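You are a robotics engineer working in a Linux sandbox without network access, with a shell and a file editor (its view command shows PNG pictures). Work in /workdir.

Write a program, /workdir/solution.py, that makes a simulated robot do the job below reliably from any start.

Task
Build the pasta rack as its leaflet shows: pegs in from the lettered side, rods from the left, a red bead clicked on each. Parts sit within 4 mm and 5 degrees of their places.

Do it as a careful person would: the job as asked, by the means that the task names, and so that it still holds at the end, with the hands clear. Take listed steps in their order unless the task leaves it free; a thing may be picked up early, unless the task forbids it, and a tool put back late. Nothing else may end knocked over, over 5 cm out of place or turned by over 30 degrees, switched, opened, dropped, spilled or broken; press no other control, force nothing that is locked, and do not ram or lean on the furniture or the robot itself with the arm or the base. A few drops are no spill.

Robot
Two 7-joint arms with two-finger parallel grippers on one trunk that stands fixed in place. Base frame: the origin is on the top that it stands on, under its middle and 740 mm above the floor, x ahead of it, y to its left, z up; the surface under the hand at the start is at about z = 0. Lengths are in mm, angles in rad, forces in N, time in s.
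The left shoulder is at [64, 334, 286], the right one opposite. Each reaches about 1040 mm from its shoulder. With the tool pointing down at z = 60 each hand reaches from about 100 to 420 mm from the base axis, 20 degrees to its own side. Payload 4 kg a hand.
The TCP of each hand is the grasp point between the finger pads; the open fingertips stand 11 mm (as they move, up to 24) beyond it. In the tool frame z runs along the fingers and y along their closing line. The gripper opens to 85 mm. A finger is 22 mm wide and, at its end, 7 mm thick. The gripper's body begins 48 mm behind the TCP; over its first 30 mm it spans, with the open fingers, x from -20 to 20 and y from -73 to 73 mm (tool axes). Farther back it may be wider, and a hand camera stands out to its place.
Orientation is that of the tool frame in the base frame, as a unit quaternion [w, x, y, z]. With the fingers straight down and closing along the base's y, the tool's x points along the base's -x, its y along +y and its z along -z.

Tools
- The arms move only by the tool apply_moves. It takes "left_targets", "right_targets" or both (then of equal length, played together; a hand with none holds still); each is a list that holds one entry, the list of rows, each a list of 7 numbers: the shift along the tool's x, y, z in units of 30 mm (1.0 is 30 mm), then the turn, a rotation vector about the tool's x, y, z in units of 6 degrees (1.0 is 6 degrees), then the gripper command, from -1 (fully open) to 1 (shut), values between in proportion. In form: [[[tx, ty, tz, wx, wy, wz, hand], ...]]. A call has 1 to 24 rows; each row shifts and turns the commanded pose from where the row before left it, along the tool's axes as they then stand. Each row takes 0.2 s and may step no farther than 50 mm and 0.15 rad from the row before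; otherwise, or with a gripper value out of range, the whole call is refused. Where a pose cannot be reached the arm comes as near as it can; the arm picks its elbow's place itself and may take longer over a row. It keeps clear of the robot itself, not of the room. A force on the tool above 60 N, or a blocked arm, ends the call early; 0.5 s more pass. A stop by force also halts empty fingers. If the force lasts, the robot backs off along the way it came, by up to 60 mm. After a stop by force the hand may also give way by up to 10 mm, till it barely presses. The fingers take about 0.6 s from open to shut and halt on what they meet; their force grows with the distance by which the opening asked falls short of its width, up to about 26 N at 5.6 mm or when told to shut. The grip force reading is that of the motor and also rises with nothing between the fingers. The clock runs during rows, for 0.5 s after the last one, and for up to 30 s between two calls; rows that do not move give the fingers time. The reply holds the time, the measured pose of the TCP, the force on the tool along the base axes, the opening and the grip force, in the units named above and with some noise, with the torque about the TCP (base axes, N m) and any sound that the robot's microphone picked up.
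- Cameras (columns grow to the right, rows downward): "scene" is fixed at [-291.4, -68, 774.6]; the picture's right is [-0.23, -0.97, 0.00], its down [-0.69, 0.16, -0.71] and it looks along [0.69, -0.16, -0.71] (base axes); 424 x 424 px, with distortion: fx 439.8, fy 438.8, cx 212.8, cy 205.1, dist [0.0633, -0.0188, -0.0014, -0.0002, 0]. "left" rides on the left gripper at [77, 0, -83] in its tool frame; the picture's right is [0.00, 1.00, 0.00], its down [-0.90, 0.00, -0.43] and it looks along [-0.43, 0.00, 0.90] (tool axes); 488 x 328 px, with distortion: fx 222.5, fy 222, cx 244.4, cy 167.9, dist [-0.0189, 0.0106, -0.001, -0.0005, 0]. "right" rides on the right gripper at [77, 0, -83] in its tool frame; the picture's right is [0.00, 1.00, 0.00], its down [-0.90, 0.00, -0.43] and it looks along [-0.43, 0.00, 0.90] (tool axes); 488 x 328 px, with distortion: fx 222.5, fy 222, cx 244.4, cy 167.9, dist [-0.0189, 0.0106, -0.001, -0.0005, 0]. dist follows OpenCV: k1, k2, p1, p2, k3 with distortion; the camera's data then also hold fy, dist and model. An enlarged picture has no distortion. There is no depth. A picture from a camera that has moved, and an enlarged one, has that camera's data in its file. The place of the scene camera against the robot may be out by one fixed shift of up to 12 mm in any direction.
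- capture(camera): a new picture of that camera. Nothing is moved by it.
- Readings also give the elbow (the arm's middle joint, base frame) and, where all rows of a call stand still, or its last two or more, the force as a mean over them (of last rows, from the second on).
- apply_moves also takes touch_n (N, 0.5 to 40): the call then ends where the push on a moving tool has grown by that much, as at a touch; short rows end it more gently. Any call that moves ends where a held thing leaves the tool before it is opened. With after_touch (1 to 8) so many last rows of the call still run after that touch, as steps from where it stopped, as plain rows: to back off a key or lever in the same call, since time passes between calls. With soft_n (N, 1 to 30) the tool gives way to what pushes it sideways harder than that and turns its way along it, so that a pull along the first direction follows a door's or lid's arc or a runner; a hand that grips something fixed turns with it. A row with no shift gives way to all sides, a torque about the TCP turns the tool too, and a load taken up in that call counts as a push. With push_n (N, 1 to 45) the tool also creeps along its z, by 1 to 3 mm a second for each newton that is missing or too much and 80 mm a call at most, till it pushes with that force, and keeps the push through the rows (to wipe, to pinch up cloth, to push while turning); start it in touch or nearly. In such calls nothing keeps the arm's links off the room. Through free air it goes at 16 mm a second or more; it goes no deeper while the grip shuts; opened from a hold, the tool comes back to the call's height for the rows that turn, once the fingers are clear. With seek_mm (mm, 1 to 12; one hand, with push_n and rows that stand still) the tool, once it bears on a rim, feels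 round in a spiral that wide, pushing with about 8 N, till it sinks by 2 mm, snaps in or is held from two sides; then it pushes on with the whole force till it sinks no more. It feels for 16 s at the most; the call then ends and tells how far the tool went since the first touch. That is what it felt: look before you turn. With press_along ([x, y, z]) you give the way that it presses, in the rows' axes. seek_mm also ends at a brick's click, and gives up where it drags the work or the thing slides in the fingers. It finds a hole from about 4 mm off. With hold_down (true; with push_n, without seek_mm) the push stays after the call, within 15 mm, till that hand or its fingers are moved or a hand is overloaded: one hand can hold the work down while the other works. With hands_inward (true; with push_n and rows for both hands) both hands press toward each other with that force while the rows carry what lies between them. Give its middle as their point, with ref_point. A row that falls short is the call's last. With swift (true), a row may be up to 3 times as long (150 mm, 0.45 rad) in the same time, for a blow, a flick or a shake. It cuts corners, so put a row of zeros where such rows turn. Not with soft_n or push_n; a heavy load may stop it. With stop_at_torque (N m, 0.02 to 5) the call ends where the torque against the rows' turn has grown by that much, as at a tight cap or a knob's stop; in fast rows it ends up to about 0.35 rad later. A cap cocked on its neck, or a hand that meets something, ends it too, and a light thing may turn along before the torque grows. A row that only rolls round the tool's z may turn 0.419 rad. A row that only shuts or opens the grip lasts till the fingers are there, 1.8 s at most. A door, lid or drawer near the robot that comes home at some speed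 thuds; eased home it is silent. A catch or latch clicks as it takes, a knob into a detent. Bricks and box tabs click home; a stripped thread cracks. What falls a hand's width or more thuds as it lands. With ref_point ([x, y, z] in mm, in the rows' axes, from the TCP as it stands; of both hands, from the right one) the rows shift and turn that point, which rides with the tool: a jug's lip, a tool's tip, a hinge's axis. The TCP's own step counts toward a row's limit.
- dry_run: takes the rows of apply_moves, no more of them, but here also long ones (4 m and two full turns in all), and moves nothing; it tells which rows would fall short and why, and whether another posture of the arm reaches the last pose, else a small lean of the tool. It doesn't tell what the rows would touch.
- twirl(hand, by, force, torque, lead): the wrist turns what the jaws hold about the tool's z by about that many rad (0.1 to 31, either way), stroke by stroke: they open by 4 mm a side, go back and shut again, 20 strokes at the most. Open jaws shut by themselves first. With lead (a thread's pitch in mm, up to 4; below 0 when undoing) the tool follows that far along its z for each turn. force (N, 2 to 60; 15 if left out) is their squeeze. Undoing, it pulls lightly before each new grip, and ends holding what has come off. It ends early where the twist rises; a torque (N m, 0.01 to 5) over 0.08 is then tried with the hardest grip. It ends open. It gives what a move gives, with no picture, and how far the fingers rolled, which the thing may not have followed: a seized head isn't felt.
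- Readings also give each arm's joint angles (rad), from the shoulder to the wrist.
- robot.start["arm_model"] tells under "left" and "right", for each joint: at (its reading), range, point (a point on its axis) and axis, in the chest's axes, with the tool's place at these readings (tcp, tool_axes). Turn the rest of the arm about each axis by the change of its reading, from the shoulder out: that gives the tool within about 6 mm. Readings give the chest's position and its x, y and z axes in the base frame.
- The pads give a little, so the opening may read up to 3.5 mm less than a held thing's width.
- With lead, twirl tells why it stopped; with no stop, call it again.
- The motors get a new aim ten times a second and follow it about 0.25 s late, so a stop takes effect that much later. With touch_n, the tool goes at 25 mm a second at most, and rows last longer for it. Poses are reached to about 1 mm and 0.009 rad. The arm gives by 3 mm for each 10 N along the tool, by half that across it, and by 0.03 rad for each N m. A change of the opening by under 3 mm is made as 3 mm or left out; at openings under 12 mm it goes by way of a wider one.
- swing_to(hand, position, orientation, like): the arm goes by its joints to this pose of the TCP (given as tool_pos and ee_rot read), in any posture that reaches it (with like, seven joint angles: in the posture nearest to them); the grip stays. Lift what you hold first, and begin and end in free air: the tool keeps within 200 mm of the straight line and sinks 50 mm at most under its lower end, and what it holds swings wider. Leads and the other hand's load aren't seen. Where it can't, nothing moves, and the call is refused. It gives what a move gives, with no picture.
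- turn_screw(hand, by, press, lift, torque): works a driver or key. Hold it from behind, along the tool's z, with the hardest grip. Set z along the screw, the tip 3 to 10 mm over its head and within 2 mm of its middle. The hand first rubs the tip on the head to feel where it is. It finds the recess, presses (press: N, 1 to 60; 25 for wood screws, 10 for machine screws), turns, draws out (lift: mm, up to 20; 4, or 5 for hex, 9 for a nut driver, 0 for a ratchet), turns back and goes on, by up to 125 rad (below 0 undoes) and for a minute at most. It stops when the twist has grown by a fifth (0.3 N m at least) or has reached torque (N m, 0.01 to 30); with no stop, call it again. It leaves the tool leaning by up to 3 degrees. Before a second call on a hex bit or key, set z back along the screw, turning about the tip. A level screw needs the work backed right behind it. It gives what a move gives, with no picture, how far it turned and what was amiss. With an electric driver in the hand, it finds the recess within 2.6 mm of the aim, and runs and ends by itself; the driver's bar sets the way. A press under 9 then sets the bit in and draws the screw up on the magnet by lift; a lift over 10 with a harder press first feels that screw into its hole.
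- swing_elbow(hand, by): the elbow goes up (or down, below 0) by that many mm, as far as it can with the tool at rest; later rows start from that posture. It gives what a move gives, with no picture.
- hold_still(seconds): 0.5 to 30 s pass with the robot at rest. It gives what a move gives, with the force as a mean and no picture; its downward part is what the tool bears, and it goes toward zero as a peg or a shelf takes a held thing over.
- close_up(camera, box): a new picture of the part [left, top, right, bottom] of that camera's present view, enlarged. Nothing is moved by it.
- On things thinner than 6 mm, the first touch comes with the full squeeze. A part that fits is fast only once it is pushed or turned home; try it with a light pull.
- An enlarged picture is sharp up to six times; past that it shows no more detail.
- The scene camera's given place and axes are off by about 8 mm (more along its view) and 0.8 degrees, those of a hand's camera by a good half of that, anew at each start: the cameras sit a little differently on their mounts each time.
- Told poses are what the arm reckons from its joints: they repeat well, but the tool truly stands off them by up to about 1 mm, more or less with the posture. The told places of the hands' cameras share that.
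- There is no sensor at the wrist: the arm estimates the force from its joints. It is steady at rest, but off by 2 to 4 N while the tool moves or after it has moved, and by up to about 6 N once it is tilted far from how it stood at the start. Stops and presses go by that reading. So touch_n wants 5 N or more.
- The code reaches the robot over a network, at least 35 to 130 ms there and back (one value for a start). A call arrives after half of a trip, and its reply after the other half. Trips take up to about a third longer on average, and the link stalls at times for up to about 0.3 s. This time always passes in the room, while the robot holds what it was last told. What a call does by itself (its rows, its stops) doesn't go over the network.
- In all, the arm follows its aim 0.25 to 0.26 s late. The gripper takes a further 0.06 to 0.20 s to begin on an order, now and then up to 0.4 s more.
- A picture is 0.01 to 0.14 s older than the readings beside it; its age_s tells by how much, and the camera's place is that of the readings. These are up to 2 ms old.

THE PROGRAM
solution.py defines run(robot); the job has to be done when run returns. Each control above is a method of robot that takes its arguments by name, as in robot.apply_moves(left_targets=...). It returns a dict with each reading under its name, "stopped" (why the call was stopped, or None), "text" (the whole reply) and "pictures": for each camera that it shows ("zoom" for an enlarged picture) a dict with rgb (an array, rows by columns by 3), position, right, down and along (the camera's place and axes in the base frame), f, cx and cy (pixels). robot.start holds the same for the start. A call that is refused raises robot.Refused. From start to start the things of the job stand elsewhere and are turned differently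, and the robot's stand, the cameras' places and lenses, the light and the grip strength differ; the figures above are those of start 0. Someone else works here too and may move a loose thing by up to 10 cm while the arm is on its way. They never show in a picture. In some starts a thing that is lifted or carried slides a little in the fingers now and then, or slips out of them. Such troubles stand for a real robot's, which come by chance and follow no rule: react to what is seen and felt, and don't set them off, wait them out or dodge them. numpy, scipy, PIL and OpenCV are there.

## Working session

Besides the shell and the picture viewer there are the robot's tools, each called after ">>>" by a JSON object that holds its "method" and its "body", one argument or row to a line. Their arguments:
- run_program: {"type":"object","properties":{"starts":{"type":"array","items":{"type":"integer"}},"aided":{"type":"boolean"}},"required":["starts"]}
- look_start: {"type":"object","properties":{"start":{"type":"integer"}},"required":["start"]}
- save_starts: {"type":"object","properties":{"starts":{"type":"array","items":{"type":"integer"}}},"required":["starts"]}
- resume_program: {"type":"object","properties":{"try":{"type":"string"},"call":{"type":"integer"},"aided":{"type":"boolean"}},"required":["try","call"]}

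Start 0 reads:
clock: 0.0
left_tool_pos: [453.8, -75.3, 356.1]
left_ee_rot: [0.001, 0.0, 1.0, 0.0]
left_wrist_force: [0.0, 0.0, 0.0]
left_moment: [0.0, 0.0, 0.0]
left_grip_width: 85.3
left_grasp_force: 0.0
left_joint angles: [0.801, 0.646, 0.007, 0.785, -0.003, 1.709, 2.346]
left_elbow: [240.0, 152.1, 621.9]
right_tool_pos: [423.3, -621.9, 275.1]
right_ee_rot: [0.0, 0.0, 1.0, 0.0]
right_wrist_force: [0.0, 0.0, 0.0]
right_moment: [0.0, 0.0, 0.0]
right_grip_width: 85.3
right_grasp_force: 0.0
right_joint angles: [-0.52, 0.401, 0.239, 1.461, -0.096, 1.29, -2.375]
right_elbow: [201.0, -417.0, 671.9]
chest position: [0.0, 0.0, 285.9]
chest axes: [[1.0, 0.0002, 0.0], [-0.0002, 1.0, 0.0], [0.0, 0.0, 1.0]]
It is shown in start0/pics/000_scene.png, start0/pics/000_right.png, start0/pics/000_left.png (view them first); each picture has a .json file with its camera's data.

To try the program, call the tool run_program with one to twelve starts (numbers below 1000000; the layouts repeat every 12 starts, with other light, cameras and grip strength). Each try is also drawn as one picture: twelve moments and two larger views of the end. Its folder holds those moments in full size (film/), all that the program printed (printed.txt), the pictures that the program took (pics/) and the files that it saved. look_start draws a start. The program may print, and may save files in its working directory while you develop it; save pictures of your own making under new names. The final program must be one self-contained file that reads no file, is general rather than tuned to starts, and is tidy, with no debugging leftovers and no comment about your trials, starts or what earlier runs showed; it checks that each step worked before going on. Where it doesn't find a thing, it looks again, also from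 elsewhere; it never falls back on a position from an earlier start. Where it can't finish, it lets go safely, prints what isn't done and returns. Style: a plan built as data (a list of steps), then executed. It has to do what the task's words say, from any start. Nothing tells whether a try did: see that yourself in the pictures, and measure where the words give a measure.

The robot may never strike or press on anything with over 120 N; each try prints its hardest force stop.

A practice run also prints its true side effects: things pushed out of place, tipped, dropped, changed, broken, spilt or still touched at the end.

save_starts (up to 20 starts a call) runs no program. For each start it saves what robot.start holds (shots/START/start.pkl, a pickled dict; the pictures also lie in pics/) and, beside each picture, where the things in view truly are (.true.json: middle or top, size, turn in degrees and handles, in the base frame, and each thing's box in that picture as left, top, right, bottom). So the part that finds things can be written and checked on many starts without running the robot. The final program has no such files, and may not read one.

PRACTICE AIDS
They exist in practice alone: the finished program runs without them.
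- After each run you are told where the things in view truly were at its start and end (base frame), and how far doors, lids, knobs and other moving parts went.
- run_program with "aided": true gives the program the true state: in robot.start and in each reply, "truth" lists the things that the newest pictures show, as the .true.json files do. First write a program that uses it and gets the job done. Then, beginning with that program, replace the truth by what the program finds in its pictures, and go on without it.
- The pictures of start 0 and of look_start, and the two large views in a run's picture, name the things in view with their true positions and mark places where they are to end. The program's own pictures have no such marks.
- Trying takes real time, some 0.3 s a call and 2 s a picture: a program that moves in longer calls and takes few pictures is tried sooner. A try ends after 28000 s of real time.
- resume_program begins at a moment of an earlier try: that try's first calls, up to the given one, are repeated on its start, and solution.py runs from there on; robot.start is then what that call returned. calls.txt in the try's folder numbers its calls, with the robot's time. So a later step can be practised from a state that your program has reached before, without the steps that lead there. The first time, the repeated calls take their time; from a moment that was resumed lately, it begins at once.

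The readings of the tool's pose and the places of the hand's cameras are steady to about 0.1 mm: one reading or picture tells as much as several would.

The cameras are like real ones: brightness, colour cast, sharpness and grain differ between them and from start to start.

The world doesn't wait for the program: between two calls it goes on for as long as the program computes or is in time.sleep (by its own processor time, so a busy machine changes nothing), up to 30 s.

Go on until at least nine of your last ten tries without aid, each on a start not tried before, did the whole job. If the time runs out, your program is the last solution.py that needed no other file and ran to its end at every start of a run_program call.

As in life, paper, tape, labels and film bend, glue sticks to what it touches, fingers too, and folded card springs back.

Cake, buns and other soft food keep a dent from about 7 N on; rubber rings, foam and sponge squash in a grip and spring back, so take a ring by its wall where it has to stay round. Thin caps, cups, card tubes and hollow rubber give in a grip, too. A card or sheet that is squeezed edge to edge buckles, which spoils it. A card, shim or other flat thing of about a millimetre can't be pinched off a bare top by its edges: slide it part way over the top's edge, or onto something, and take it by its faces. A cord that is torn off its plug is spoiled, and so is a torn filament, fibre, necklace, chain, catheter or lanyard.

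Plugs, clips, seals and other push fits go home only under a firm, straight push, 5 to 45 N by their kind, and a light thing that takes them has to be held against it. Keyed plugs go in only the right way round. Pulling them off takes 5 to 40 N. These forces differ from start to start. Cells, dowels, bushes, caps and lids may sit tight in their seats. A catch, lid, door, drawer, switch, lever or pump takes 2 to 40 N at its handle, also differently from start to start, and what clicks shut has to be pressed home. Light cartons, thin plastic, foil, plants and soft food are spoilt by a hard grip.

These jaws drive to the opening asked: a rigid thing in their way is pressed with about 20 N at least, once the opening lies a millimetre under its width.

```bash
cd /workdir; ls -laR . | head -50; cat start0/pics/*.json; nproc; free -g; python3 -c "import cv2, numpy, scipy; print(cv2.__version__, numpy.__version__, scipy.__version__)"
```

```text
.:
total 16
drwxr-xr-x  4 agent agent 4096 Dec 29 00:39 .
drwxr-xr-x 22 root  root  4096 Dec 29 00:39 ..
drwxr-xr-x  2 agent agent 4096 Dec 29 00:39 pics
drwxr-xr-x  3 agent agent 4096 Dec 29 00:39 start0

./pics:
total 8
drwxr-xr-x 2 agent agent 4096 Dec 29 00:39 .
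drwxr-xr-x 4 agent agent 4096 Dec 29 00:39 ..

./start0:
total 12
drwxr-xr-x 3 agent agent 4096 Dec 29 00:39 .
drwxr-xr-x 4 agent agent 4096 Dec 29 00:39 ..
drwxr-xr-x 2 agent agent 4096 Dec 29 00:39 pics

./start0/pics:
total 776
drwxr-xr-x 2 agent agent   4096 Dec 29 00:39 .
drwxr-xr-x 3 agent agent   4096 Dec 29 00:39 ..
-rw-r--r-- 1 agent agent    269 Jan  1  1970 000_left.json
-rw-r--r-- 1 agent agent 241478 Jan  1  1970 000_left.png
-rw-r--r-- 1 agent agent    271 Jan  1  1970 000_right.json
-rw-r--r-- 1 agent agent 251605 Jan  1  1970 000_right.png
-rw-r--r-- 1 agent agent    275 Jan  1  1970 000_scene.json
-rw-r--r-- 1 agent agent 276434 Jan  1  1970 000_scene.png
{"position": [377.3, -75.2, 438.2], "right": [-0.0012, 1.0, 0.0008], "down": [0.9024, 0.0007, 0.431], "along": [0.431, 0.0012, -0.9024], "f": 222.5, "cx": 244.4, "cy": 167.9, "fy": 222.0, "dist": [-0.0189, 0.0106, -0.001, -0.0005, 0], "model": "radial", "age_s": 0.108}{"position": [346.9, -622.9, 358.0], "right": [-0.0004, 1.0, 0.0014], "down": [0.903, -0.0002, 0.4296], "along": [0.4296, 0.0014, -0.903], "f": 222.5, "cx": 244.4, "cy": 167.9, "fy": 222.0, "dist": [-0.0189, 0.0106, -0.001, -0.0005, 0], "model": "radial", "age_s": 0.099}{"position": [-291.4, -68.0, 774.6], "right": [-0.2283, -0.9736, 0.0], "down": [-0.6891, 0.1616, -0.7064], "along": [0.6878, -0.1613, -0.7078], "f": 439.8, "cx": 212.8, "cy": 205.1, "fy": 438.8, "dist": [0.0633, -0.0188, -0.0014, -0.0002, 0], "model": "radial", "age_s": 0.1}2
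               total        used        free      shared  buff/cache   available
Mem:               3           0           3           0           0           3
Swap:              0           0           0
4.12.0 2.3.5 1.16.1
```

View /workdir/start0/pics/000_scene.png

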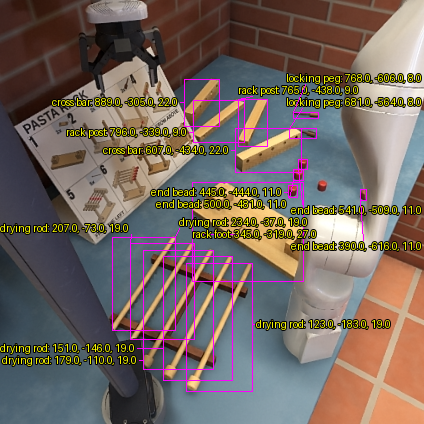

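View /workdir/start0/pics/000_left.png

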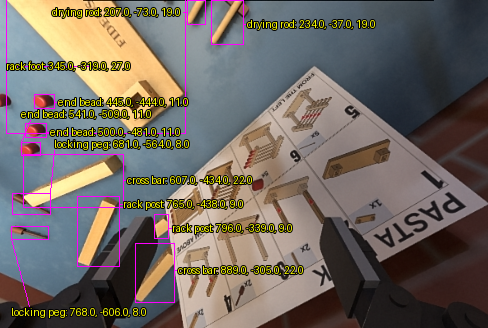

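View /workdir/start0/pics/000_right.png

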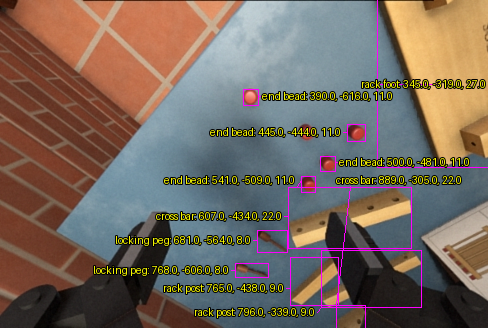

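>>> {"method": "save_starts", "body": {
  "starts": [0,1,2,3,4,5,6,7,8,9,10,11]
}}

```text
shots/0: start.pkl, pics/000_scene.true.json, pics/000_right.true.json, pics/000_left.true.json
shots/1: start.pkl, pics/000_scene.true.json, pics/000_right.true.json, pics/000_left.true.json
shots/2: start.pkl, pics/000_scene.true.json, pics/000_right.true.json, pics/000_left.true.json
shots/3: start.pkl, pics/000_scene.true.json, pics/000_right.true.json, pics/000_left.true.json
shots/4: start.pkl, pics/000_scene.true.json, pics/000_right.true.json, pics/000_left.true.json
shots/5: start.pkl, pics/000_scene.true.json, pics/000_right.true.json, pics/000_left.true.json
shots/6: start.pkl, pics/000_scene.true.json, pics/000_right.true.json, pics/000_left.true.json
shots/7: start.pkl, pics/000_scene.true.json, pics/000_right.true.json, pics/000_left.true.json
shots/8: start.pkl, pics/000_scene.true.json, pics/000_right.true.json, pics/000_left.true.json
shots/9: start.pkl, pics/000_scene.true.json, pics/000_right.true.json, pics/000_left.true.json
shots/10: start.pkl, pics/000_scene.true.json, pics/000_right.true.json, pics/000_left.true.json
shots/11: start.pkl, pics/000_scene.true.json, pics/000_right.true.json, pics/000_left.true.json
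```

```bash
cd /workdir; ls -R shots/0; cat shots/0/pics/000_scene.true.json; python3 -c "
import pickle
d=pickle.load(open('shots/0/start.pkl','rb'))
for k,v in d.items():
    if k=='pictures':
        for c,p in v.items(): print(c,{a:(b if a!='rgb' else b.shape) for a,b in p.items()})
    else: print(k,':',v)
"
```

```text
shots/0:
pics
start.pkl

shots/0/pics:
000_left.json
000_left.png
000_left.true.json
000_right.json
000_right.png
000_right.true.json
000_scene.json
000_scene.png
000_scene.true.json
{"time_s": 0.0, "things": [{"name": "rack foot", "centre": [345.0, -319.0, 27.0], "size": [300.0, 130.0, 54.0], "yaw": -145.0, "tilt": 0, "foot_top_z": [0.0, 54.0], "box": [192, 182, 303, 281]}, {"name": "rack post", "centre": [796.0, -339.0, 9.0], "size": [18.0, 30.0, 230.0], "yaw": 130.0, "tilt": 90, "foot_top_z": [0.0, 18.0], "box": [193, 100, 244, 142]}, {"name": "cross bar", "centre": [607.0, -434.0, 22.0], "size": [28.0, 210.0, 43.0], "yaw": 23.0, "tilt": 0, "foot_top_z": [0.0, 43.0], "box": [235, 128, 301, 172]}, {"name": "locking peg", "centre": [681.0, -564.0, 8.0], "size": [16.0, 16.0, 78.0], "yaw": -40.0, "tilt": 90, "foot_top_z": [-1.0, 17.0], "box": [289, 128, 316, 138]}, {"name": "rack post", "centre": [765.0, -438.0, 9.0], "size": [18.0, 30.0, 230.0], "yaw": 148.0, "tilt": 90, "foot_top_z": [0.0, 18.0], "box": [238, 99, 267, 146]}, {"name": "cross bar", "centre": [889.0, -305.0, 22.0], "size": [28.0, 210.0, 43.0], "yaw": -126.0, "tilt": 0, "foot_top_z": [0.0, 43.0], "box": [184, 79, 219, 126]}, {"name": "locking peg", "centre": [768.0, -606.0, 8.0], "size": [16.0, 16.0, 78.0], "yaw": -24.0, "tilt": 90, "foot_top_z": [-1.0, 17.0], "box": [293, 112, 318, 118]}, {"name": "drying rod", "centre": [123.0, -183.0, 19.0], "size": [20.0, 20.0, 289.0], "yaw": 53.0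, "tilt": 90, "foot_top_z": [7.0, 31.0], "box": [186, 263, 252, 391]}, {"name": "drying rod", "centre": [151.0, -146.0, 19.0], "size": [20.0, 20.0, 289.0], "yaw": 53.0, "tilt": 90, "foot_top_z": [7.0, 31.0], "box": [163, 256, 232, 380]}, {"name": "drying rod", "centre": [179.0, -110.0, 19.0], "size": [20.0, 20.0, 289.0], "yaw": 53.0, "tilt": 90, "foot_top_z": [7.0, 31.0], "box": [143, 250, 213, 369]}, {"name": "drying rod", "centre": [207.0, -73.0, 19.0], "size": [20.0, 20.0, 289.0], "yaw": 53.0, "tilt": 90, "foot_top_z": [7.0, 31.0], "box": [130, 243, 194, 339]}, {"name": "drying rod", "centre": [234.0, -37.0, 19.0], "size": [20.0, 20.0, 289.0], "yaw": 53.0, "tilt": 90, "foot_top_z": [7.0, 31.0], "box": [112, 237, 175, 330]}, {"name": "end bead", "centre": [445.0, -444.0, 11.0], "size": [22.0, 22.0, 21.0], "yaw": 88.0, "tilt": 0, "foot_top_z": [0.0, 21.0], "box": [288, 185, 297, 197]}, {"name": "end bead", "centre": [500.0, -481.0, 11.0], "size": [22.0, 22.0, 21.0], "yaw": -86.0, "tilt": 0, "foot_top_z": [0.0, 21.0], "box": [293, 169, 303, 180]}, {"name": "end bead", "centre": [541.0, -509.0, 11.0], "size": [22.0, 22.0, 21.0], "yaw": -122.0, "tilt": 0, "foot_top_z": [0.0, 21.0], "box": [298, 159, 307, 169]}, {"name": "end bead", "centre": [390.0, -616.0, 11.0], "size": [22.0, 22.0, 21.0], "yaw": 0.0, "tilt": 0, "foot_top_z": [0.0, 21.0], "box": [360, 189, 366, 200]}]}stopped : None
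text : clock: 0.0
left_tool_pos: [453.8, -75.3, 356.1]
left_ee_rot: [0.001, 0.0, 1.0, 0.0]
left_wrist_force: [0.0, 0.0, 0.0]
left_moment: [0.0, 0.0, 0.0]
left_grip_width: 85.3
left_grasp_force: 0.0
left_joint angles: [0.801, 0.646, 0.007, 0.785, -0.003, 1.709, 2.346]
left_elbow: [240.0, 152.1, 621.9]
right_tool_pos: [423.3, -621.9, 275.1]
right_ee_rot: [0.0, 0.0, 1.0, 0.0]
right_wrist_force: [0.0, 0.0, 0.0]
right_moment: [0.0, 0.0, 0.0]
right_grip_width: 85.3
right_grasp_force: 0.0
right_joint angles: [-0.52, 0.401, 0.239, 1.461, -0.096, 1.29, -2.375]
right_elbow: [201.0, -417.0, 671.9]
chest position: [0.0, 0.0, 285.9]
chest axes: [[1.0, 0.0002, 0.0], [-0.0002, 1.0, 0.0], [0.0, 0.0, 1.0]]
clock : 0.0
left_tool_pos : [453.8, -75.3, 356.1]
left_ee_rot : [0.001, 0.0, 1.0, 0.0]
left_wrist_force : [0.0, 0.0, 0.0]
left_moment : [0.0, 0.0, 0.0]
left_grip_width : 85.3
left_grasp_force : 0.0
left_joint angles : [0.801, 0.646, 0.007, 0.785, -0.003, 1.709, 2.346]
left_elbow : [240.0, 152.1, 621.9]
right_tool_pos : [423.3, -621.9, 275.1]
right_ee_rot : [0.0, 0.0, 1.0, 0.0]
right_wrist_force : [0.0, 0.0, 0.0]
right_moment : [0.0, 0.0, 0.0]
right_grip_width : 85.3
right_grasp_force : 0.0
right_joint angles : [-0.52, 0.401, 0.239, 1.461, -0.096, 1.29, -2.375]
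right_elbow : [201.0, -417.0, 671.9]
chest position : [0.0, 0.0, 285.9]
chest axes : [[1.0, 0.0002, 0.0], [-0.0002, 1.0, 0.0], [0.0, 0.0, 1.0]]
scene {'position': array([-291.4,  -68. ,  774.6]), 'right': array([-0.2283, -0.9736,  0.    ]), 'down': array([-0.6891,  0.1616, -0.7064]), 'along': array([ 0.6878, -0.1613, -0.7078]), 'f': 439.8, 'cx': 212.8, 'cy': 205.1, 'fy': 438.8, 'dist': array([ 0.0633, -0.0188, -0.0014, -0.0002,  0.    ]), 'model': 'radial', 'age_s': 0.1, 'rgb': (424, 424, 3)}
right {'position': array([ 346.9, -622.9,  358. ]), 'right': array([-4.0e-04,  1.0e+00,  1.4e-03]), 'down': array([ 9.030e-01, -2.000e-04,  4.296e-01]), 'along': array([ 0.4296,  0.0014, -0.903 ]), 'f': 222.5, 'cx': 244.4, 'cy': 167.9, 'fy': 222.0, 'dist': array([-0.0189,  0.0106, -0.001 , -0.0005,  0.    ]), 'model': 'radial', 'age_s': 0.099, 'rgb': (328, 488, 3)}
left {'position': array([377.3, -75.2, 438.2]), 'right': array([-1.2e-03,  1.0e+00,  8.0e-04]), 'down': array([9.024e-01, 7.000e-04, 4.310e-01]), 'along': array([ 0.431 ,  0.0012, -0.9024]), 'f': 222.5, 'cx': 244.4, 'cy': 167.9, 'fy': 222.0, 'dist': array([-0.0189,  0.0106, -0.001 , -0.0005,  0.    ]), 'model': 'radial', 'age_s': 0.108, 'rgb': (328, 488, 3)}
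arm_model : {'left': {'at': [0.80093, 0.64612, 0.0075, 0.78505, -0.00401, 1.7092, 2.34572], 'range': [[-3.05433, 3.05433], [-2.19911, 2.19911], [-3.05433, 3.05433], [0.03491, 2.53073], [-3.05433, 3.05433], [-2.04204, 2.04204], [-3.05433, 3.05433]], 'point': [[60.0, 330.0, -128.3], [63.9, 333.7, 0.0], [156.6, 247.2, 168.0], [240.2, 151.8, 336.0], [380.1, 0.0, 364.9], [453.4, -75.1, 379.7], [453.5, -75.3, 212.2]], 'axis': [[0.0, 0.0, -1.0], [0.7179, 0.6961, 0.0], [0.4191, -0.4323, 0.7984], [0.7138, 0.7004, 0.0045], [0.6931, -0.7073, 0.1392], [0.7141, 0.7, 0.0006], [0.0013, -0.0004, -1.0]], 'slides': [False, False, False, False, False, False, False], 'tcp': [453.7, -75.3, 70.2], 'tool_axes': [[-1.0, -0.0005, -0.0013], [-0.0005, 1.0, -0.0004], [0.0013, -0.0004, -1.0]]}, 'right': {'at': [-0.52011, 0.40212, 0.23841, 1.46102, -0.09634, 1.29015, -2.37469], 'range': [[-3.05433, 3.05433], [-2.19911, 2.19911], [-3.05433, 3.05433], [0.03491, 2.53073], [-3.05433, 3.05433], [-2.04204, 2.04204], [-3.05433, 3.05433]], 'point': [[60.0, -330.0, -128.3], [57.3, -334.7, 0.0], [125.6, -381.1, 193.6], [201.3, -417.4, 386.6], [349.8, -551.6, 328.3], [423.2, -622.1, 298.9], [423.3, -622.0, 131.4]], 'axis': [[0.0, 0.0, 1.0], [0.497, 0.8678, 0.0], [-0.3396, 0.1945, -0.9202], [0.6715, 0.7352, -0.0924], [-0.6918, 0.6667, 0.2772], [0.6939, 0.72, 0.0001], [0.0001, -0.0002, 1.0]], 'slides': [False, False, False, False, False, False, False], 'tcp': [423.3, -622.0, -10.6], 'tool_axes': [[-1.0, 0.0001, 0.0001], [0.0001, 1.0, 0.0002], [-0.0001, 0.0002, -1.0]]}}
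```

```bash
cd /workdir; python3 -c "
import pickle,numpy as np
from PIL import Image
ims=[pickle.load(open(f'shots/{i}/start.pkl','rb'))['pictures']['scene']['rgb'] for i in range(12)]
m=np.vstack([np.hstack(ims[r*4:r*4+4]) for r in range(3)])
Image.fromarray(m).save('/tmp/m.png')
"
```

```text
(no output)
```

View /tmp/m.png

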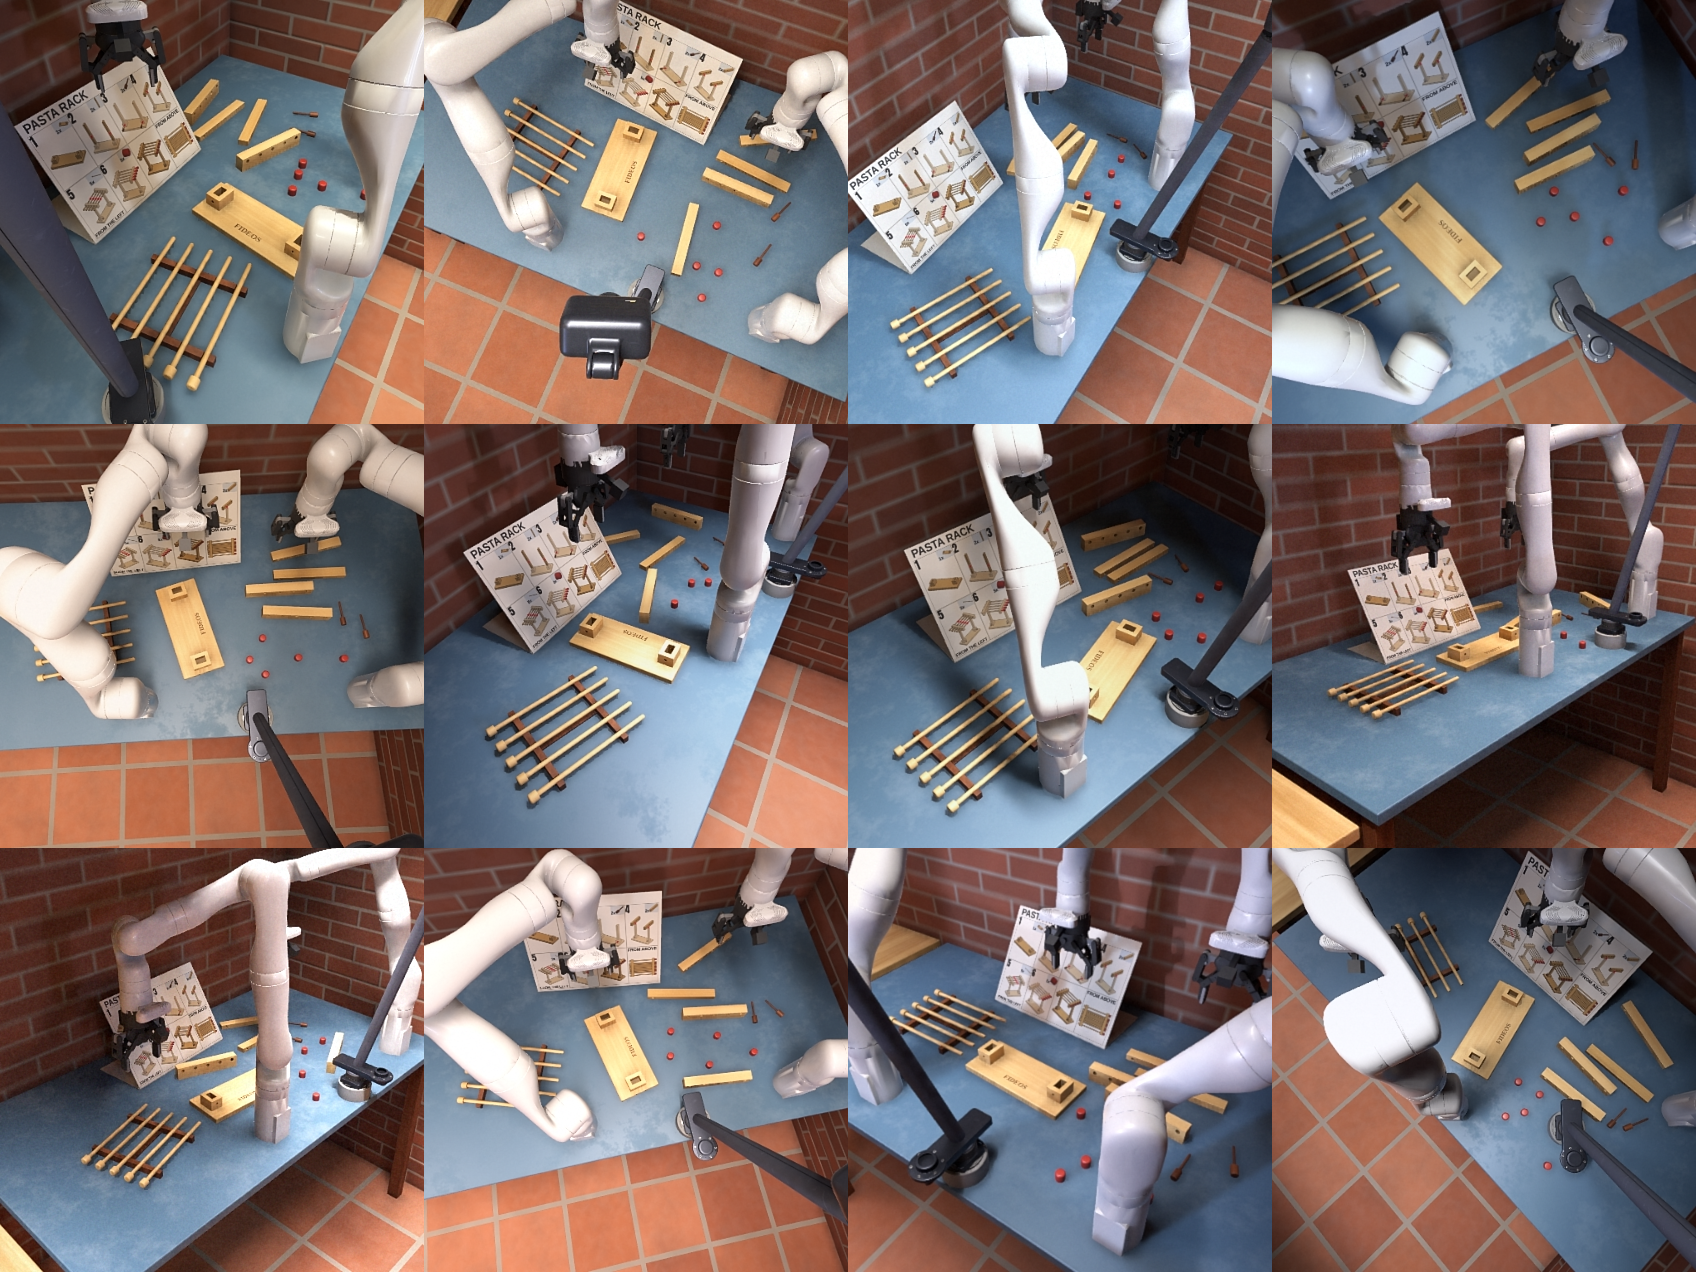

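```bash
cd /workdir; python3 -c "
import pickle,json,numpy as np
for i in range(12):
    d=pickle.load(open(f'shots/{i}/start.pkl','rb'))
    print('== start',i,'L',d['left_tool_pos'],d['left_ee_rot'],'R',d['right_tool_pos'],d['right_ee_rot'],d['chest position'],d['chest axes'], 'scene',d['pictures']['scene']['position'])
    print('  shoulders',d['arm_model']['left']['point'][:2],d['arm_model']['right']['point'][:2], d['left_joint angles'],d['right_joint angles'])
    seen={}
    for c in ['scene','left','right']:
        for t in json.load(open(f'shots/{i}/pics/000_{c}.true.json'))['things']:
            seen[(t['name'],tuple(t['centre']))]=t
    for k in sorted(seen): t=seen[k]; print('   ',t['name'],t['centre'],t['yaw'],t['tilt'],{a:b for a,b in t.items() if a not in ('name','centre','yaw','tilt','size','box','foot_top_z')})
"
```

```text
== start 0 L [453.8, -75.3, 356.1] [0.001, 0.0, 1.0, 0.0] R [423.3, -621.9, 275.1] [0.0, 0.0, 1.0, 0.0] [0.0, 0.0, 285.9] [[1.0, 0.0002, 0.0], [-0.0002, 1.0, 0.0], [0.0, 0.0, 1.0]] scene [-291.4  -68.   774.6]
  shoulders [[60.0, 330.0, -128.3], [63.9, 333.7, 0.0]] [[60.0, -330.0, -128.3], [57.3, -334.7, 0.0]] [0.801, 0.646, 0.007, 0.785, -0.003, 1.709, 2.346] [-0.52, 0.401, 0.239, 1.461, -0.096, 1.29, -2.375]
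    cross bar [607.0, -434.0, 22.0] 23.0 0 {}
    cross bar [889.0, -305.0, 22.0] -126.0 0 {}
    drying rod [123.0, -183.0, 19.0] 53.0 90 {}
    drying rod [151.0, -146.0, 19.0] 53.0 90 {}
    drying rod [179.0, -110.0, 19.0] 53.0 90 {}
    drying rod [207.0, -73.0, 19.0] 53.0 90 {}
    drying rod [234.0, -37.0, 19.0] 53.0 90 {}
    end bead [390.0, -616.0, 11.0] 0.0 0 {}
    end bead [445.0, -444.0, 11.0] 88.0 0 {}
    end bead [500.0, -481.0, 11.0] -86.0 0 {}
    end bead [541.0, -509.0, 11.0] -122.0 0 {}
    locking peg [681.0, -564.0, 8.0] -40.0 90 {}
    locking peg [768.0, -606.0, 8.0] -24.0 90 {}
    rack foot [345.0, -319.0, 27.0] -145.0 0 {}
    rack post [765.0, -438.0, 9.0] 148.0 90 {}
    rack post [796.0, -339.0, 9.0] 130.0 90 {}
== start 1 L [456.6, 295.3, 318.2] [0.001, 0.0, 1.0, 0.0] R [435.5, -148.2, 296.6] [0.001, 0.001, 1.0, 0.0] [-0.2, 0.0, 285.8] [[1.0, -0.0004, 0.0], [0.0004, 1.0, 0.0], [0.0, 0.0, 1.0]] scene [-139.3  -16.8 1435.3]
  shoulders [[60.0, 330.0, -128.3], [56.4, 334.0, 0.0]] [[60.0, -330.0, -128.3], [59.9, -335.4, 0.0]] [-0.74, 0.483, -1.274, 1.548, 0.464, 1.454, 2.587] [-0.024, 0.346, -0.658, 1.552, 0.215, 1.318, 2.482]
    cross bar [191.0, -44.0, 22.0] 96.0 0 {}
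    cross bar [394.0, -129.0, 22.0] -3.0 0 {}
    drying rod [199.0, 485.0, 19.0] -9.0 90 {}
    drying rod [245.0, 478.0, 19.0] -9.0 90 {}
    drying rod [290.0, 471.0, 19.0] -9.0 90 {}
    drying rod [335.0, 463.0, 19.0] -9.0 90 {}
    drying rod [381.0, 456.0, 19.0] -9.0 90 {}
    end bead [134.0, -102.0, 11.0] 157.0 0 {}
    end bead [141.0, -166.0, 11.0] -160.0 0 {}
    end bead [154.0, 76.0, 11.0] -164.0 0 {}
    end bead [267.0, -115.0, 11.0] -62.0 0 {}
    locking peg [237.0, -266.0, 8.0] -107.0 90 {}
    locking peg [380.0, -276.0, 8.0] -114.0 90 {}
    rack foot [321.0, 212.0, 27.0] 2.0 0 {}
    rack post [465.0, -157.0, 9.0] 84.0 90 {}
    rack post [595.0, -193.0, 9.0] 117.0 90 {}
== start 2 L [374.6, -35.7, 348.4] [0.0, 0.0, 1.0, 0.0] R [420.2, -465.7, 318.9] [0.001, 0.001, 1.0, 0.0] [0.0, 0.0, 285.9] [[1.0, -0.0004, 0.0], [0.0004, 1.0, 0.0], [0.0, 0.0, 1.0]] scene [-279.2  851.5 1160.2]
  shoulders [[60.0, 330.0, -128.3], [64.1, 333.5, 0.0]] [[60.0, -330.0, -128.3], [62.2, -334.9, 0.0]] [0.855, 0.41, -0.002, 1.203, 0.002, 1.527, 2.285] [0.421, 0.257, 1.011, 1.635, -0.222, 1.372, -2.522]
    cross bar [310.0, -248.0, 22.0] -170.0 0 {}
    cross bar [388.0, -260.0, 22.0] -3.0 0 {}
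    drying rod [186.0, 454.0, 19.0] -21.0 90 {}
    drying rod [229.0, 437.0, 19.0] -21.0 90 {}
    drying rod [272.0, 420.0, 19.0] -21.0 90 {}
    drying rod [315.0, 404.0, 19.0] -21.0 90 {}
    drying rod [358.0, 387.0, 19.0] -21.0 90 {}
    end bead [132.0, -155.0, 11.0] -39.0 0 {}
    end bead [212.0, -266.0, 11.0] 127.0 0 {}
    end bead [219.0, -350.0, 11.0] 59.0 0 {}
    end bead [228.0, -138.0, 11.0] -109.0 0 {}
    locking peg [186.0, -421.0, 8.0] -123.0 90 {}
    locking peg [284.0, -442.0, 8.0] -89.0 90 {}
    rack foot [175.0, 62.0, 27.0] 102.0 0 {}
    rack post [445.0, -300.0, 9.0] 90.0 90 {}
    rack post [523.0, -203.0, 9.0] 106.0 90 {}
== start 3 L [464.7, 282.0, 260.1] [0.001, 0.0, 1.0, 0.0] R [430.5, -160.9, 306.1] [0.0, 0.0, 1.0, 0.0] [0.0, 0.2, 285.8] [[1.0, 0.0, 0.0], [0.0, 1.0, 0.0], [0.0, 0.0, 1.0]] scene [  72.8  194.3 1132.8]
  shoulders [[60.0, 330.0, -128.3], [56.9, 334.4, 0.0]] [[60.0, -330.0, -128.3], [59.3, -335.3, 0.0]] [-0.611, 0.49, -1.086, 1.658, 0.45, 1.269, 2.578] [-0.133, 0.339, -0.771, 1.555, 0.239, 1.346, 2.478]
    cross bar [323.0, -126.0, 22.0] 0.0 0 {}
    cross bar [385.0, -182.0, 22.0] 4.0 0 {}
    drying rod [229.0, 479.0, 19.0] 2.0 90 {}
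    drying rod [275.0, 481.0, 19.0] 2.0 90 {}
    drying rod [321.0, 483.0, 19.0] 2.0 90 {}
    drying rod [367.0, 485.0, 19.0] 2.0 90 {}
    drying rod [413.0, 487.0, 19.0] 2.0 90 {}
    end bead [107.0, -162.0, 11.0] 143.0 0 {}
    end bead [197.0, -118.0, 11.0] -104.0 0 {}
    end bead [222.0, -37.0, 11.0] -134.0 0 {}
    end bead [276.0, -103.0, 11.0] -155.0 0 {}
    locking peg [270.0, -336.0, 8.0] -123.0 90 {}
    locking peg [308.0, -264.0, 8.0] -77.0 90 {}
    rack foot [286.0, 207.0, 27.0] 19.0 0 {}
    rack post [450.0, -240.0, 9.0] 88.0 90 {}
    rack post [543.0, -147.0, 9.0] 108.0 90 {}
== start 4 L [430.7, 161.6, 341.5] [0.0, -0.001, 1.0, 0.0] R [444.8, -115.6, 265.3] [0.0, 0.0, 1.0, 0.0] [0.1, -0.1, 285.7] [[1.0, -0.0004, 0.0], [0.0004, 1.0, 0.0], [0.0, 0.0, 1.0]] scene [  -2.2  125.4 1144.1]
  shoulders [[60.0, 330.0, -128.3], [60.3, 335.4, 0.0]] [[60.0, -330.0, -128.3], [60.6, -335.3, 0.0]] [0.052, 0.267, -0.496, 1.47, 0.127, 1.436, 2.59] [0.117, 0.412, -0.569, 1.548, 0.229, 1.25, 2.423]
    cross bar [310.0, -153.0, 22.0] -5.0 0 {}
    cross bar [390.0, -105.0, 22.0] 1.0 0 {}
    drying rod [169.0, 493.0, 19.0] 9.0 90 {}
    drying rod [214.0, 500.0, 19.0] 9.0 90 {}
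    drying rod [260.0, 507.0, 19.0] 9.0 90 {}
    drying rod [305.0, 514.0, 19.0] 9.0 90 {}
    drying rod [351.0, 521.0, 19.0] 9.0 90 {}
    end bead [125.0, -43.0, 11.0] -134.0 0 {}
    end bead [171.0, -148.0, 11.0] -18.0 0 {}
    end bead [172.0, 1.0, 11.0] 11.0 0 {}
    end bead [237.0, -43.0, 11.0] -21.0 0 {}
    locking peg [260.0, -361.0, 8.0] -83.0 90 {}
    locking peg [306.0, -298.0, 8.0] -86.0 90 {}
    rack foot [282.0, 182.0, 27.0] 16.0 0 {}
    rack post [443.0, -210.0, 9.0] 89.0 90 {}
    rack post [528.0, -208.0, 9.0] 101.0 90 {}
== start 5 L [374.5, 467.5, 352.3] [0.0, 0.001, 1.0, 0.0] R [375.7, 21.1, 339.7] [0.0, 0.0, 1.0, 0.0] [0.0, -0.1, 285.9] [[1.0, -0.0004, 0.0], [0.0004, 1.0, 0.0], [0.0, 0.0, 1.0]] scene [ -65.6 1061.3  783.1]
  shoulders [[60.0, 330.0, -128.3], [59.9, 335.4, 0.0]] [[60.0, -330.0, -128.3], [64.1, -333.5, 0.0]] [-0.019, 0.07, 0.435, 1.646, -0.03, 1.431, -2.684] [0.857, 0.386, 0.033, 1.267, -0.012, 1.487, 2.316]
    cross bar [331.0, 246.0, 22.0] 20.0 0 {}
    cross bar [453.0, -228.0, 22.0] 86.0 0 {}
    drying rod [199.0, 764.0, 19.0] -22.0 90 {}
    drying rod [242.0, 747.0, 19.0] -22.0 90 {}
    drying rod [285.0, 730.0, 19.0] -22.0 90 {}
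    drying rod [328.0, 713.0, 19.0] -22.0 90 {}
    drying rod [371.0, 697.0, 19.0] -22.0 90 {}
    end bead [198.0, 87.0, 11.0] -75.0 0 {}
    end bead [244.0, 116.0, 11.0] -106.0 0 {}
    end bead [249.0, 234.0, 11.0] 134.0 0 {}
    leaflet [577.0, 377.0, 133.0] -94.0 0 {}
    locking peg [245.0, -162.0, 8.0] -111.0 90 {}
    locking peg [260.0, -4.0, 8.0] -124.0 90 {}
    rack foot [284.0, 451.0, 27.0] 3.0 0 {}
    rack post [398.0, 4.0, 9.0] 79.0 90 {}
    rack post [604.0, 25.0, 9.0] 52.0 90 {}
== start 6 L [541.6, 43.1, 289.2] [0.0, 0.0, 1.0, 0.0] R [455.7, -457.6, 314.0] [0.001, 0.001, 1.0, -0.001] [0.1, -0.0, 285.8] [[1.0, -0.0004, 0.0], [0.0004, 1.0, 0.0], [0.0, 0.0, 1.0]] scene [-428.2  755.3 1087.7]
  shoulders [[60.0, 330.0, -128.3], [62.1, 335.0, 0.0]] [[60.0, -330.0, -128.3], [62.1, -334.9, 0.0]] [0.394, 0.649, -0.298, 1.021, 0.178, 1.494, 2.494] [0.41, 0.361, 1.03, 1.555, -0.311, 1.401, -2.499]
    cross bar [375.0, -143.0, 22.0] -12.0 0 {}
    cross bar [583.0, -330.0, 22.0] 164.0 0 {}
    drying rod [152.0, 410.0, 19.0] 5.0 90 {}
    drying rod [197.0, 414.0, 19.0] 5.0 90 {}
    drying rod [243.0, 418.0, 19.0] 5.0 90 {}
    drying rod [289.0, 422.0, 19.0] 5.0 90 {}
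    drying rod [335.0, 426.0, 19.0] 5.0 90 {}
    end bead [124.0, -201.0, 11.0] 60.0 0 {}
    end bead [187.0, -147.0, 11.0] -73.0 0 {}
    end bead [228.0, -318.0, 11.0] -8.0 0 {}
    end bead [255.0, -172.0, 11.0] -137.0 0 {}
    locking peg [359.0, -301.0, 8.0] -77.0 90 {}
    locking peg [366.0, -399.0, 8.0] -113.0 90 {}
    rack foot [206.0, 55.0, 27.0] 108.0 0 {}
    rack post [445.0, -300.0, 9.0] 90.0 90 {}
    rack post [492.0, -290.0, 9.0] 91.0 90 {}
== start 7 L [166.9, 661.9, 356.0] [0.0, 0.001, 1.0, 0.0] R [375.7, 13.7, 281.7] [0.0, 0.0, 1.0, 0.0] [0.1, -0.1, 286.0] [[1.0, -0.0004, 0.0], [0.0004, 1.0, 0.0], [0.0, 0.0, 1.0]] scene [-844.7 1586.4  691.9]
  shoulders [[60.0, 330.0, -128.3], [55.7, 333.3, 0.0]] [[60.0, -330.0, -128.3], [63.9, -333.7, 0.0]] [-0.922, 0.082, 0.38, 1.62, -0.031, 1.445, -1.838] [0.822, 0.398, -0.003, 1.438, 0.002, 1.304, 2.316]
    cross bar [223.0, -289.0, 22.0] 60.0 0 {}
    cross bar [251.0, 22.0, 22.0] 3.0 0 {}
    drying rod [172.0, 680.0, 19.0] -1.0 90 {}
    drying rod [217.0, 679.0, 19.0] -1.0 90 {}
    drying rod [263.0, 678.0, 19.0] -1.0 90 {}
    drying rod [309.0, 677.0, 19.0] -1.0 90 {}
    drying rod [355.0, 676.0, 19.0] -1.0 90 {}
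    end bead [51.0, 85.0, 11.0] -31.0 0 {}
    end bead [146.0, 48.0, 11.0] -134.0 0 {}
    leaflet [516.0, 365.0, 133.0] -91.0 0 {}
    locking peg [190.0, -196.0, 8.0] -92.0 90 {}
    locking peg [257.0, -132.0, 8.0] -110.0 90 {}
    rack foot [258.0, 317.0, 27.0] -92.0 0 {}
    rack post [359.0, -11.0, 9.0] 103.0 90 {}
    rack post [555.0, 18.0, 9.0] 79.0 90 {}
    rod rest [264.0, 680.0, 10.0] -91.0 0 {}
== start 8 L [214.1, 644.0, 314.7] [0.0, 0.0, 1.0, 0.0] R [374.0, -38.1, 283.3] [0.0, 0.001, 1.0, 0.0] [0.1, -0.0, 285.8] [[1.0, -0.0004, 0.0], [0.0004, 1.0, 0.0], [0.0, 0.0, 1.0]] scene [-750.1 1350.1 1036.6]
  shoulders [[60.0, 330.0, -128.3], [56.4, 334.0, 0.0]] [[60.0, -330.0, -128.3], [63.3, -334.2, 0.0]] [-0.733, 0.106, 0.435, 1.731, -0.045, 1.316, -1.965] [0.67, 0.314, -0.105, 1.56, 0.033, 1.269, 2.361]
    cross bar [167.0, -139.0, 22.0] 27.0 0 {}
    cross bar [422.0, 229.0, 22.0] 159.0 0 {}
    drying rod [178.0, 594.0, 19.0] 16.0 90 {}
    drying rod [222.0, 607.0, 19.0] 16.0 90 {}
    drying rod [266.0, 619.0, 19.0] 16.0 90 {}
    drying rod [310.0, 632.0, 19.0] 16.0 90 {}
    drying rod [355.0, 645.0, 19.0] 16.0 90 {}
    end bead [64.0, 108.0, 11.0] 113.0 0 {}
    end bead [173.0, 34.0, 11.0] -102.0 0 {}
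    end bead [257.0, 62.0, 11.0] -104.0 0 {}
    end bead [260.0, -91.0, 11.0] -71.0 0 {}
    locking peg [348.0, -133.0, 8.0] -77.0 90 {}
    locking peg [404.0, -233.0, 8.0] -61.0 90 {}
    rack foot [244.0, 258.0, 27.0] -95.0 0 {}
    rack post [426.0, -58.0, 9.0] 90.0 90 {}
    rack post [548.0, -122.0, 9.0] 64.0 90 {}
== start 9 L [407.1, 213.9, 281.8] [-0.001, -0.001, 1.0, 0.001] R [425.1, -176.4, 308.1] [0.001, 0.001, 1.0, 0.001] [0.0, 0.0, 285.7] [[1.0, -0.0004, 0.0], [0.0004, 1.0, 0.0], [0.0, 0.0, 1.0]] scene [ -57.7  198.7 1113.9]
  shoulders [[60.0, 330.0, -128.3], [56.9, 334.4, 0.0]] [[60.0, -330.0, -128.3], [59.0, -335.3, 0.0]] [-0.623, 0.534, -1.436, 1.726, 0.541, 1.372, 2.227] [-0.195, 0.309, -0.794, 1.587, 0.225, 1.339, 2.515]
    cross bar [111.0, -107.0, 22.0] -5.0 0 {}
    cross bar [334.0, -158.0, 22.0] -8.0 0 {}
    drying rod [166.0, 546.0, 19.0] -18.0 90 {}
    drying rod [209.0, 532.0, 19.0] -18.0 90 {}
    drying rod [253.0, 518.0, 19.0] -18.0 90 {}
    drying rod [297.0, 504.0, 19.0] -18.0 90 {}
    drying rod [341.0, 490.0, 19.0] -18.0 90 {}
    end bead [164.0, -100.0, 11.0] -64.0 0 {}
    end bead [218.0, 16.0, 11.0] 28.0 0 {}
    end bead [257.0, -152.0, 11.0] 57.0 0 {}
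    end bead [301.0, -5.0, 11.0] 62.0 0 {}
    locking peg [314.0, -367.0, 8.0] -60.0 90 {}
    locking peg [314.0, -295.0, 8.0] -98.0 90 {}
    rack foot [265.0, 173.0, 27.0] 14.0 0 {}
    rack post [428.0, -71.0, 9.0] 79.0 90 {}
    rack post [573.0, -194.0, 9.0] 117.0 90 {}
== start 10 L [458.6, 29.6, 251.1] [0.0, 0.001, 1.0, 0.0] R [417.1, -348.4, 308.9] [0.001, 0.001, 1.0, 0.0] [0.1, -0.1, 285.8] [[1.0, -0.0004, 0.0], [0.0004, 1.0, 0.0], [0.0, 0.0, 1.0]] scene [-348.7 -484.5  783.6]
  shoulders [[60.0, 330.0, -128.3], [63.1, 334.4, 0.0]] [[60.0, -330.0, -128.3], [64.8, -327.6, 0.0]] [0.604, 0.496, -0.061, 1.384, 0.031, 1.262, 2.475] [2.039, -0.712, 1.34, 1.74, 0.691, 1.588, 2.388]
    cross bar [334.0, -255.0, 22.0] -6.0 0 {}
    cross bar [393.0, -183.0, 22.0] 2.0 0 {}
    drying rod [257.0, 393.0, 19.0] 0.0 90 {}
    drying rod [303.0, 392.0, 19.0] 0.0 90 {}
    drying rod [349.0, 392.0, 19.0] 0.0 90 {}
    drying rod [395.0, 392.0, 19.0] 0.0 90 {}
    drying rod [441.0, 392.0, 19.0] 0.0 90 {}
    end bead [88.0, -181.0, 11.0] -26.0 0 {}
    end bead [142.0, -350.0, 11.0] -123.0 0 {}
    end bead [146.0, -208.0, 11.0] -114.0 0 {}
    end bead [257.0, -128.0, 11.0] -57.0 0 {}
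    locking peg [249.0, -380.0, 8.0] -95.0 90 {}
    locking peg [324.0, -465.0, 8.0] -72.0 90 {}
    rack foot [283.0, 58.0, 27.0] -94.0 0 {}
    rack post [460.0, -289.0, 9.0] 92.0 90 {}
    rack post [521.0, -237.0, 9.0] 92.0 90 {}
== start 11 L [362.9, 481.8, 349.5] [-0.003, 0.001, 1.0, 0.0] R [452.9, 84.4, 307.5] [0.001, 0.0, 1.0, 0.001] [-0.1, -0.1, 285.9] [[1.0, 0.0, 0.0], [0.0, 1.0, 0.0], [0.0, 0.0, 1.0]] scene [ -32.2  211.3 1091. ]
  shoulders [[60.0, 330.0, -128.3], [59.5, 335.3, 0.0]] [[60.0, -330.0, -128.3], [63.9, -333.7, 0.0]] [-0.099, 0.063, 0.398, 1.662, -0.023, 1.426, -2.641] [0.817, 0.654, 0.017, 0.925, -0.01, 1.56, 2.339]
    cross bar [98.0, -20.0, 22.0] -39.0 0 {}
    cross bar [184.0, -64.0, 22.0] -47.0 0 {}
    drying rod [477.0, 547.0, 19.0] -60.0 90 {}
    drying rod [500.0, 507.0, 19.0] -60.0 90 {}
    drying rod [523.0, 467.0, 19.0] -60.0 90 {}
    drying rod [546.0, 427.0, 19.0] -60.0 90 {}
    drying rod [568.0, 387.0, 19.0] -60.0 90 {}
    end bead [30.0, 173.0, 11.0] -134.0 0 {}
    end bead [43.0, 118.0, 11.0] 158.0 0 {}
    end bead [96.0, 72.0, 11.0] 175.0 0 {}
    end bead [133.0, 135.0, 11.0] -154.0 0 {}
    locking peg [18.0, -205.0, 8.0] -156.0 90 {}
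    locking peg [35.0, -154.0, 8.0] -135.0 90 {}
    rack foot [299.0, 212.0, 27.0] -29.0 0 {}
    rack post [168.0, -165.0, 9.0] 48.0 90 {}
    rack post [291.0, -256.0, 9.0] 29.0 90 {}
```

```bash
cd /workdir; python3 -c "
import pickle,numpy as np
from PIL import Image
ims=[]
for i in range(6):
    p=pickle.load(open(f'shots/{i}/start.pkl','rb'))['pictures']
    ims+= [p['left']['rgb'][::-1,::-1],p['right']['rgb'][::-1,::-1]]
m=np.vstack([np.hstack(ims[r*4:r*4+4]) for r in range(3)])
Image.fromarray(m).save('/tmp/m.png')
"
```

```text
(no output)
```

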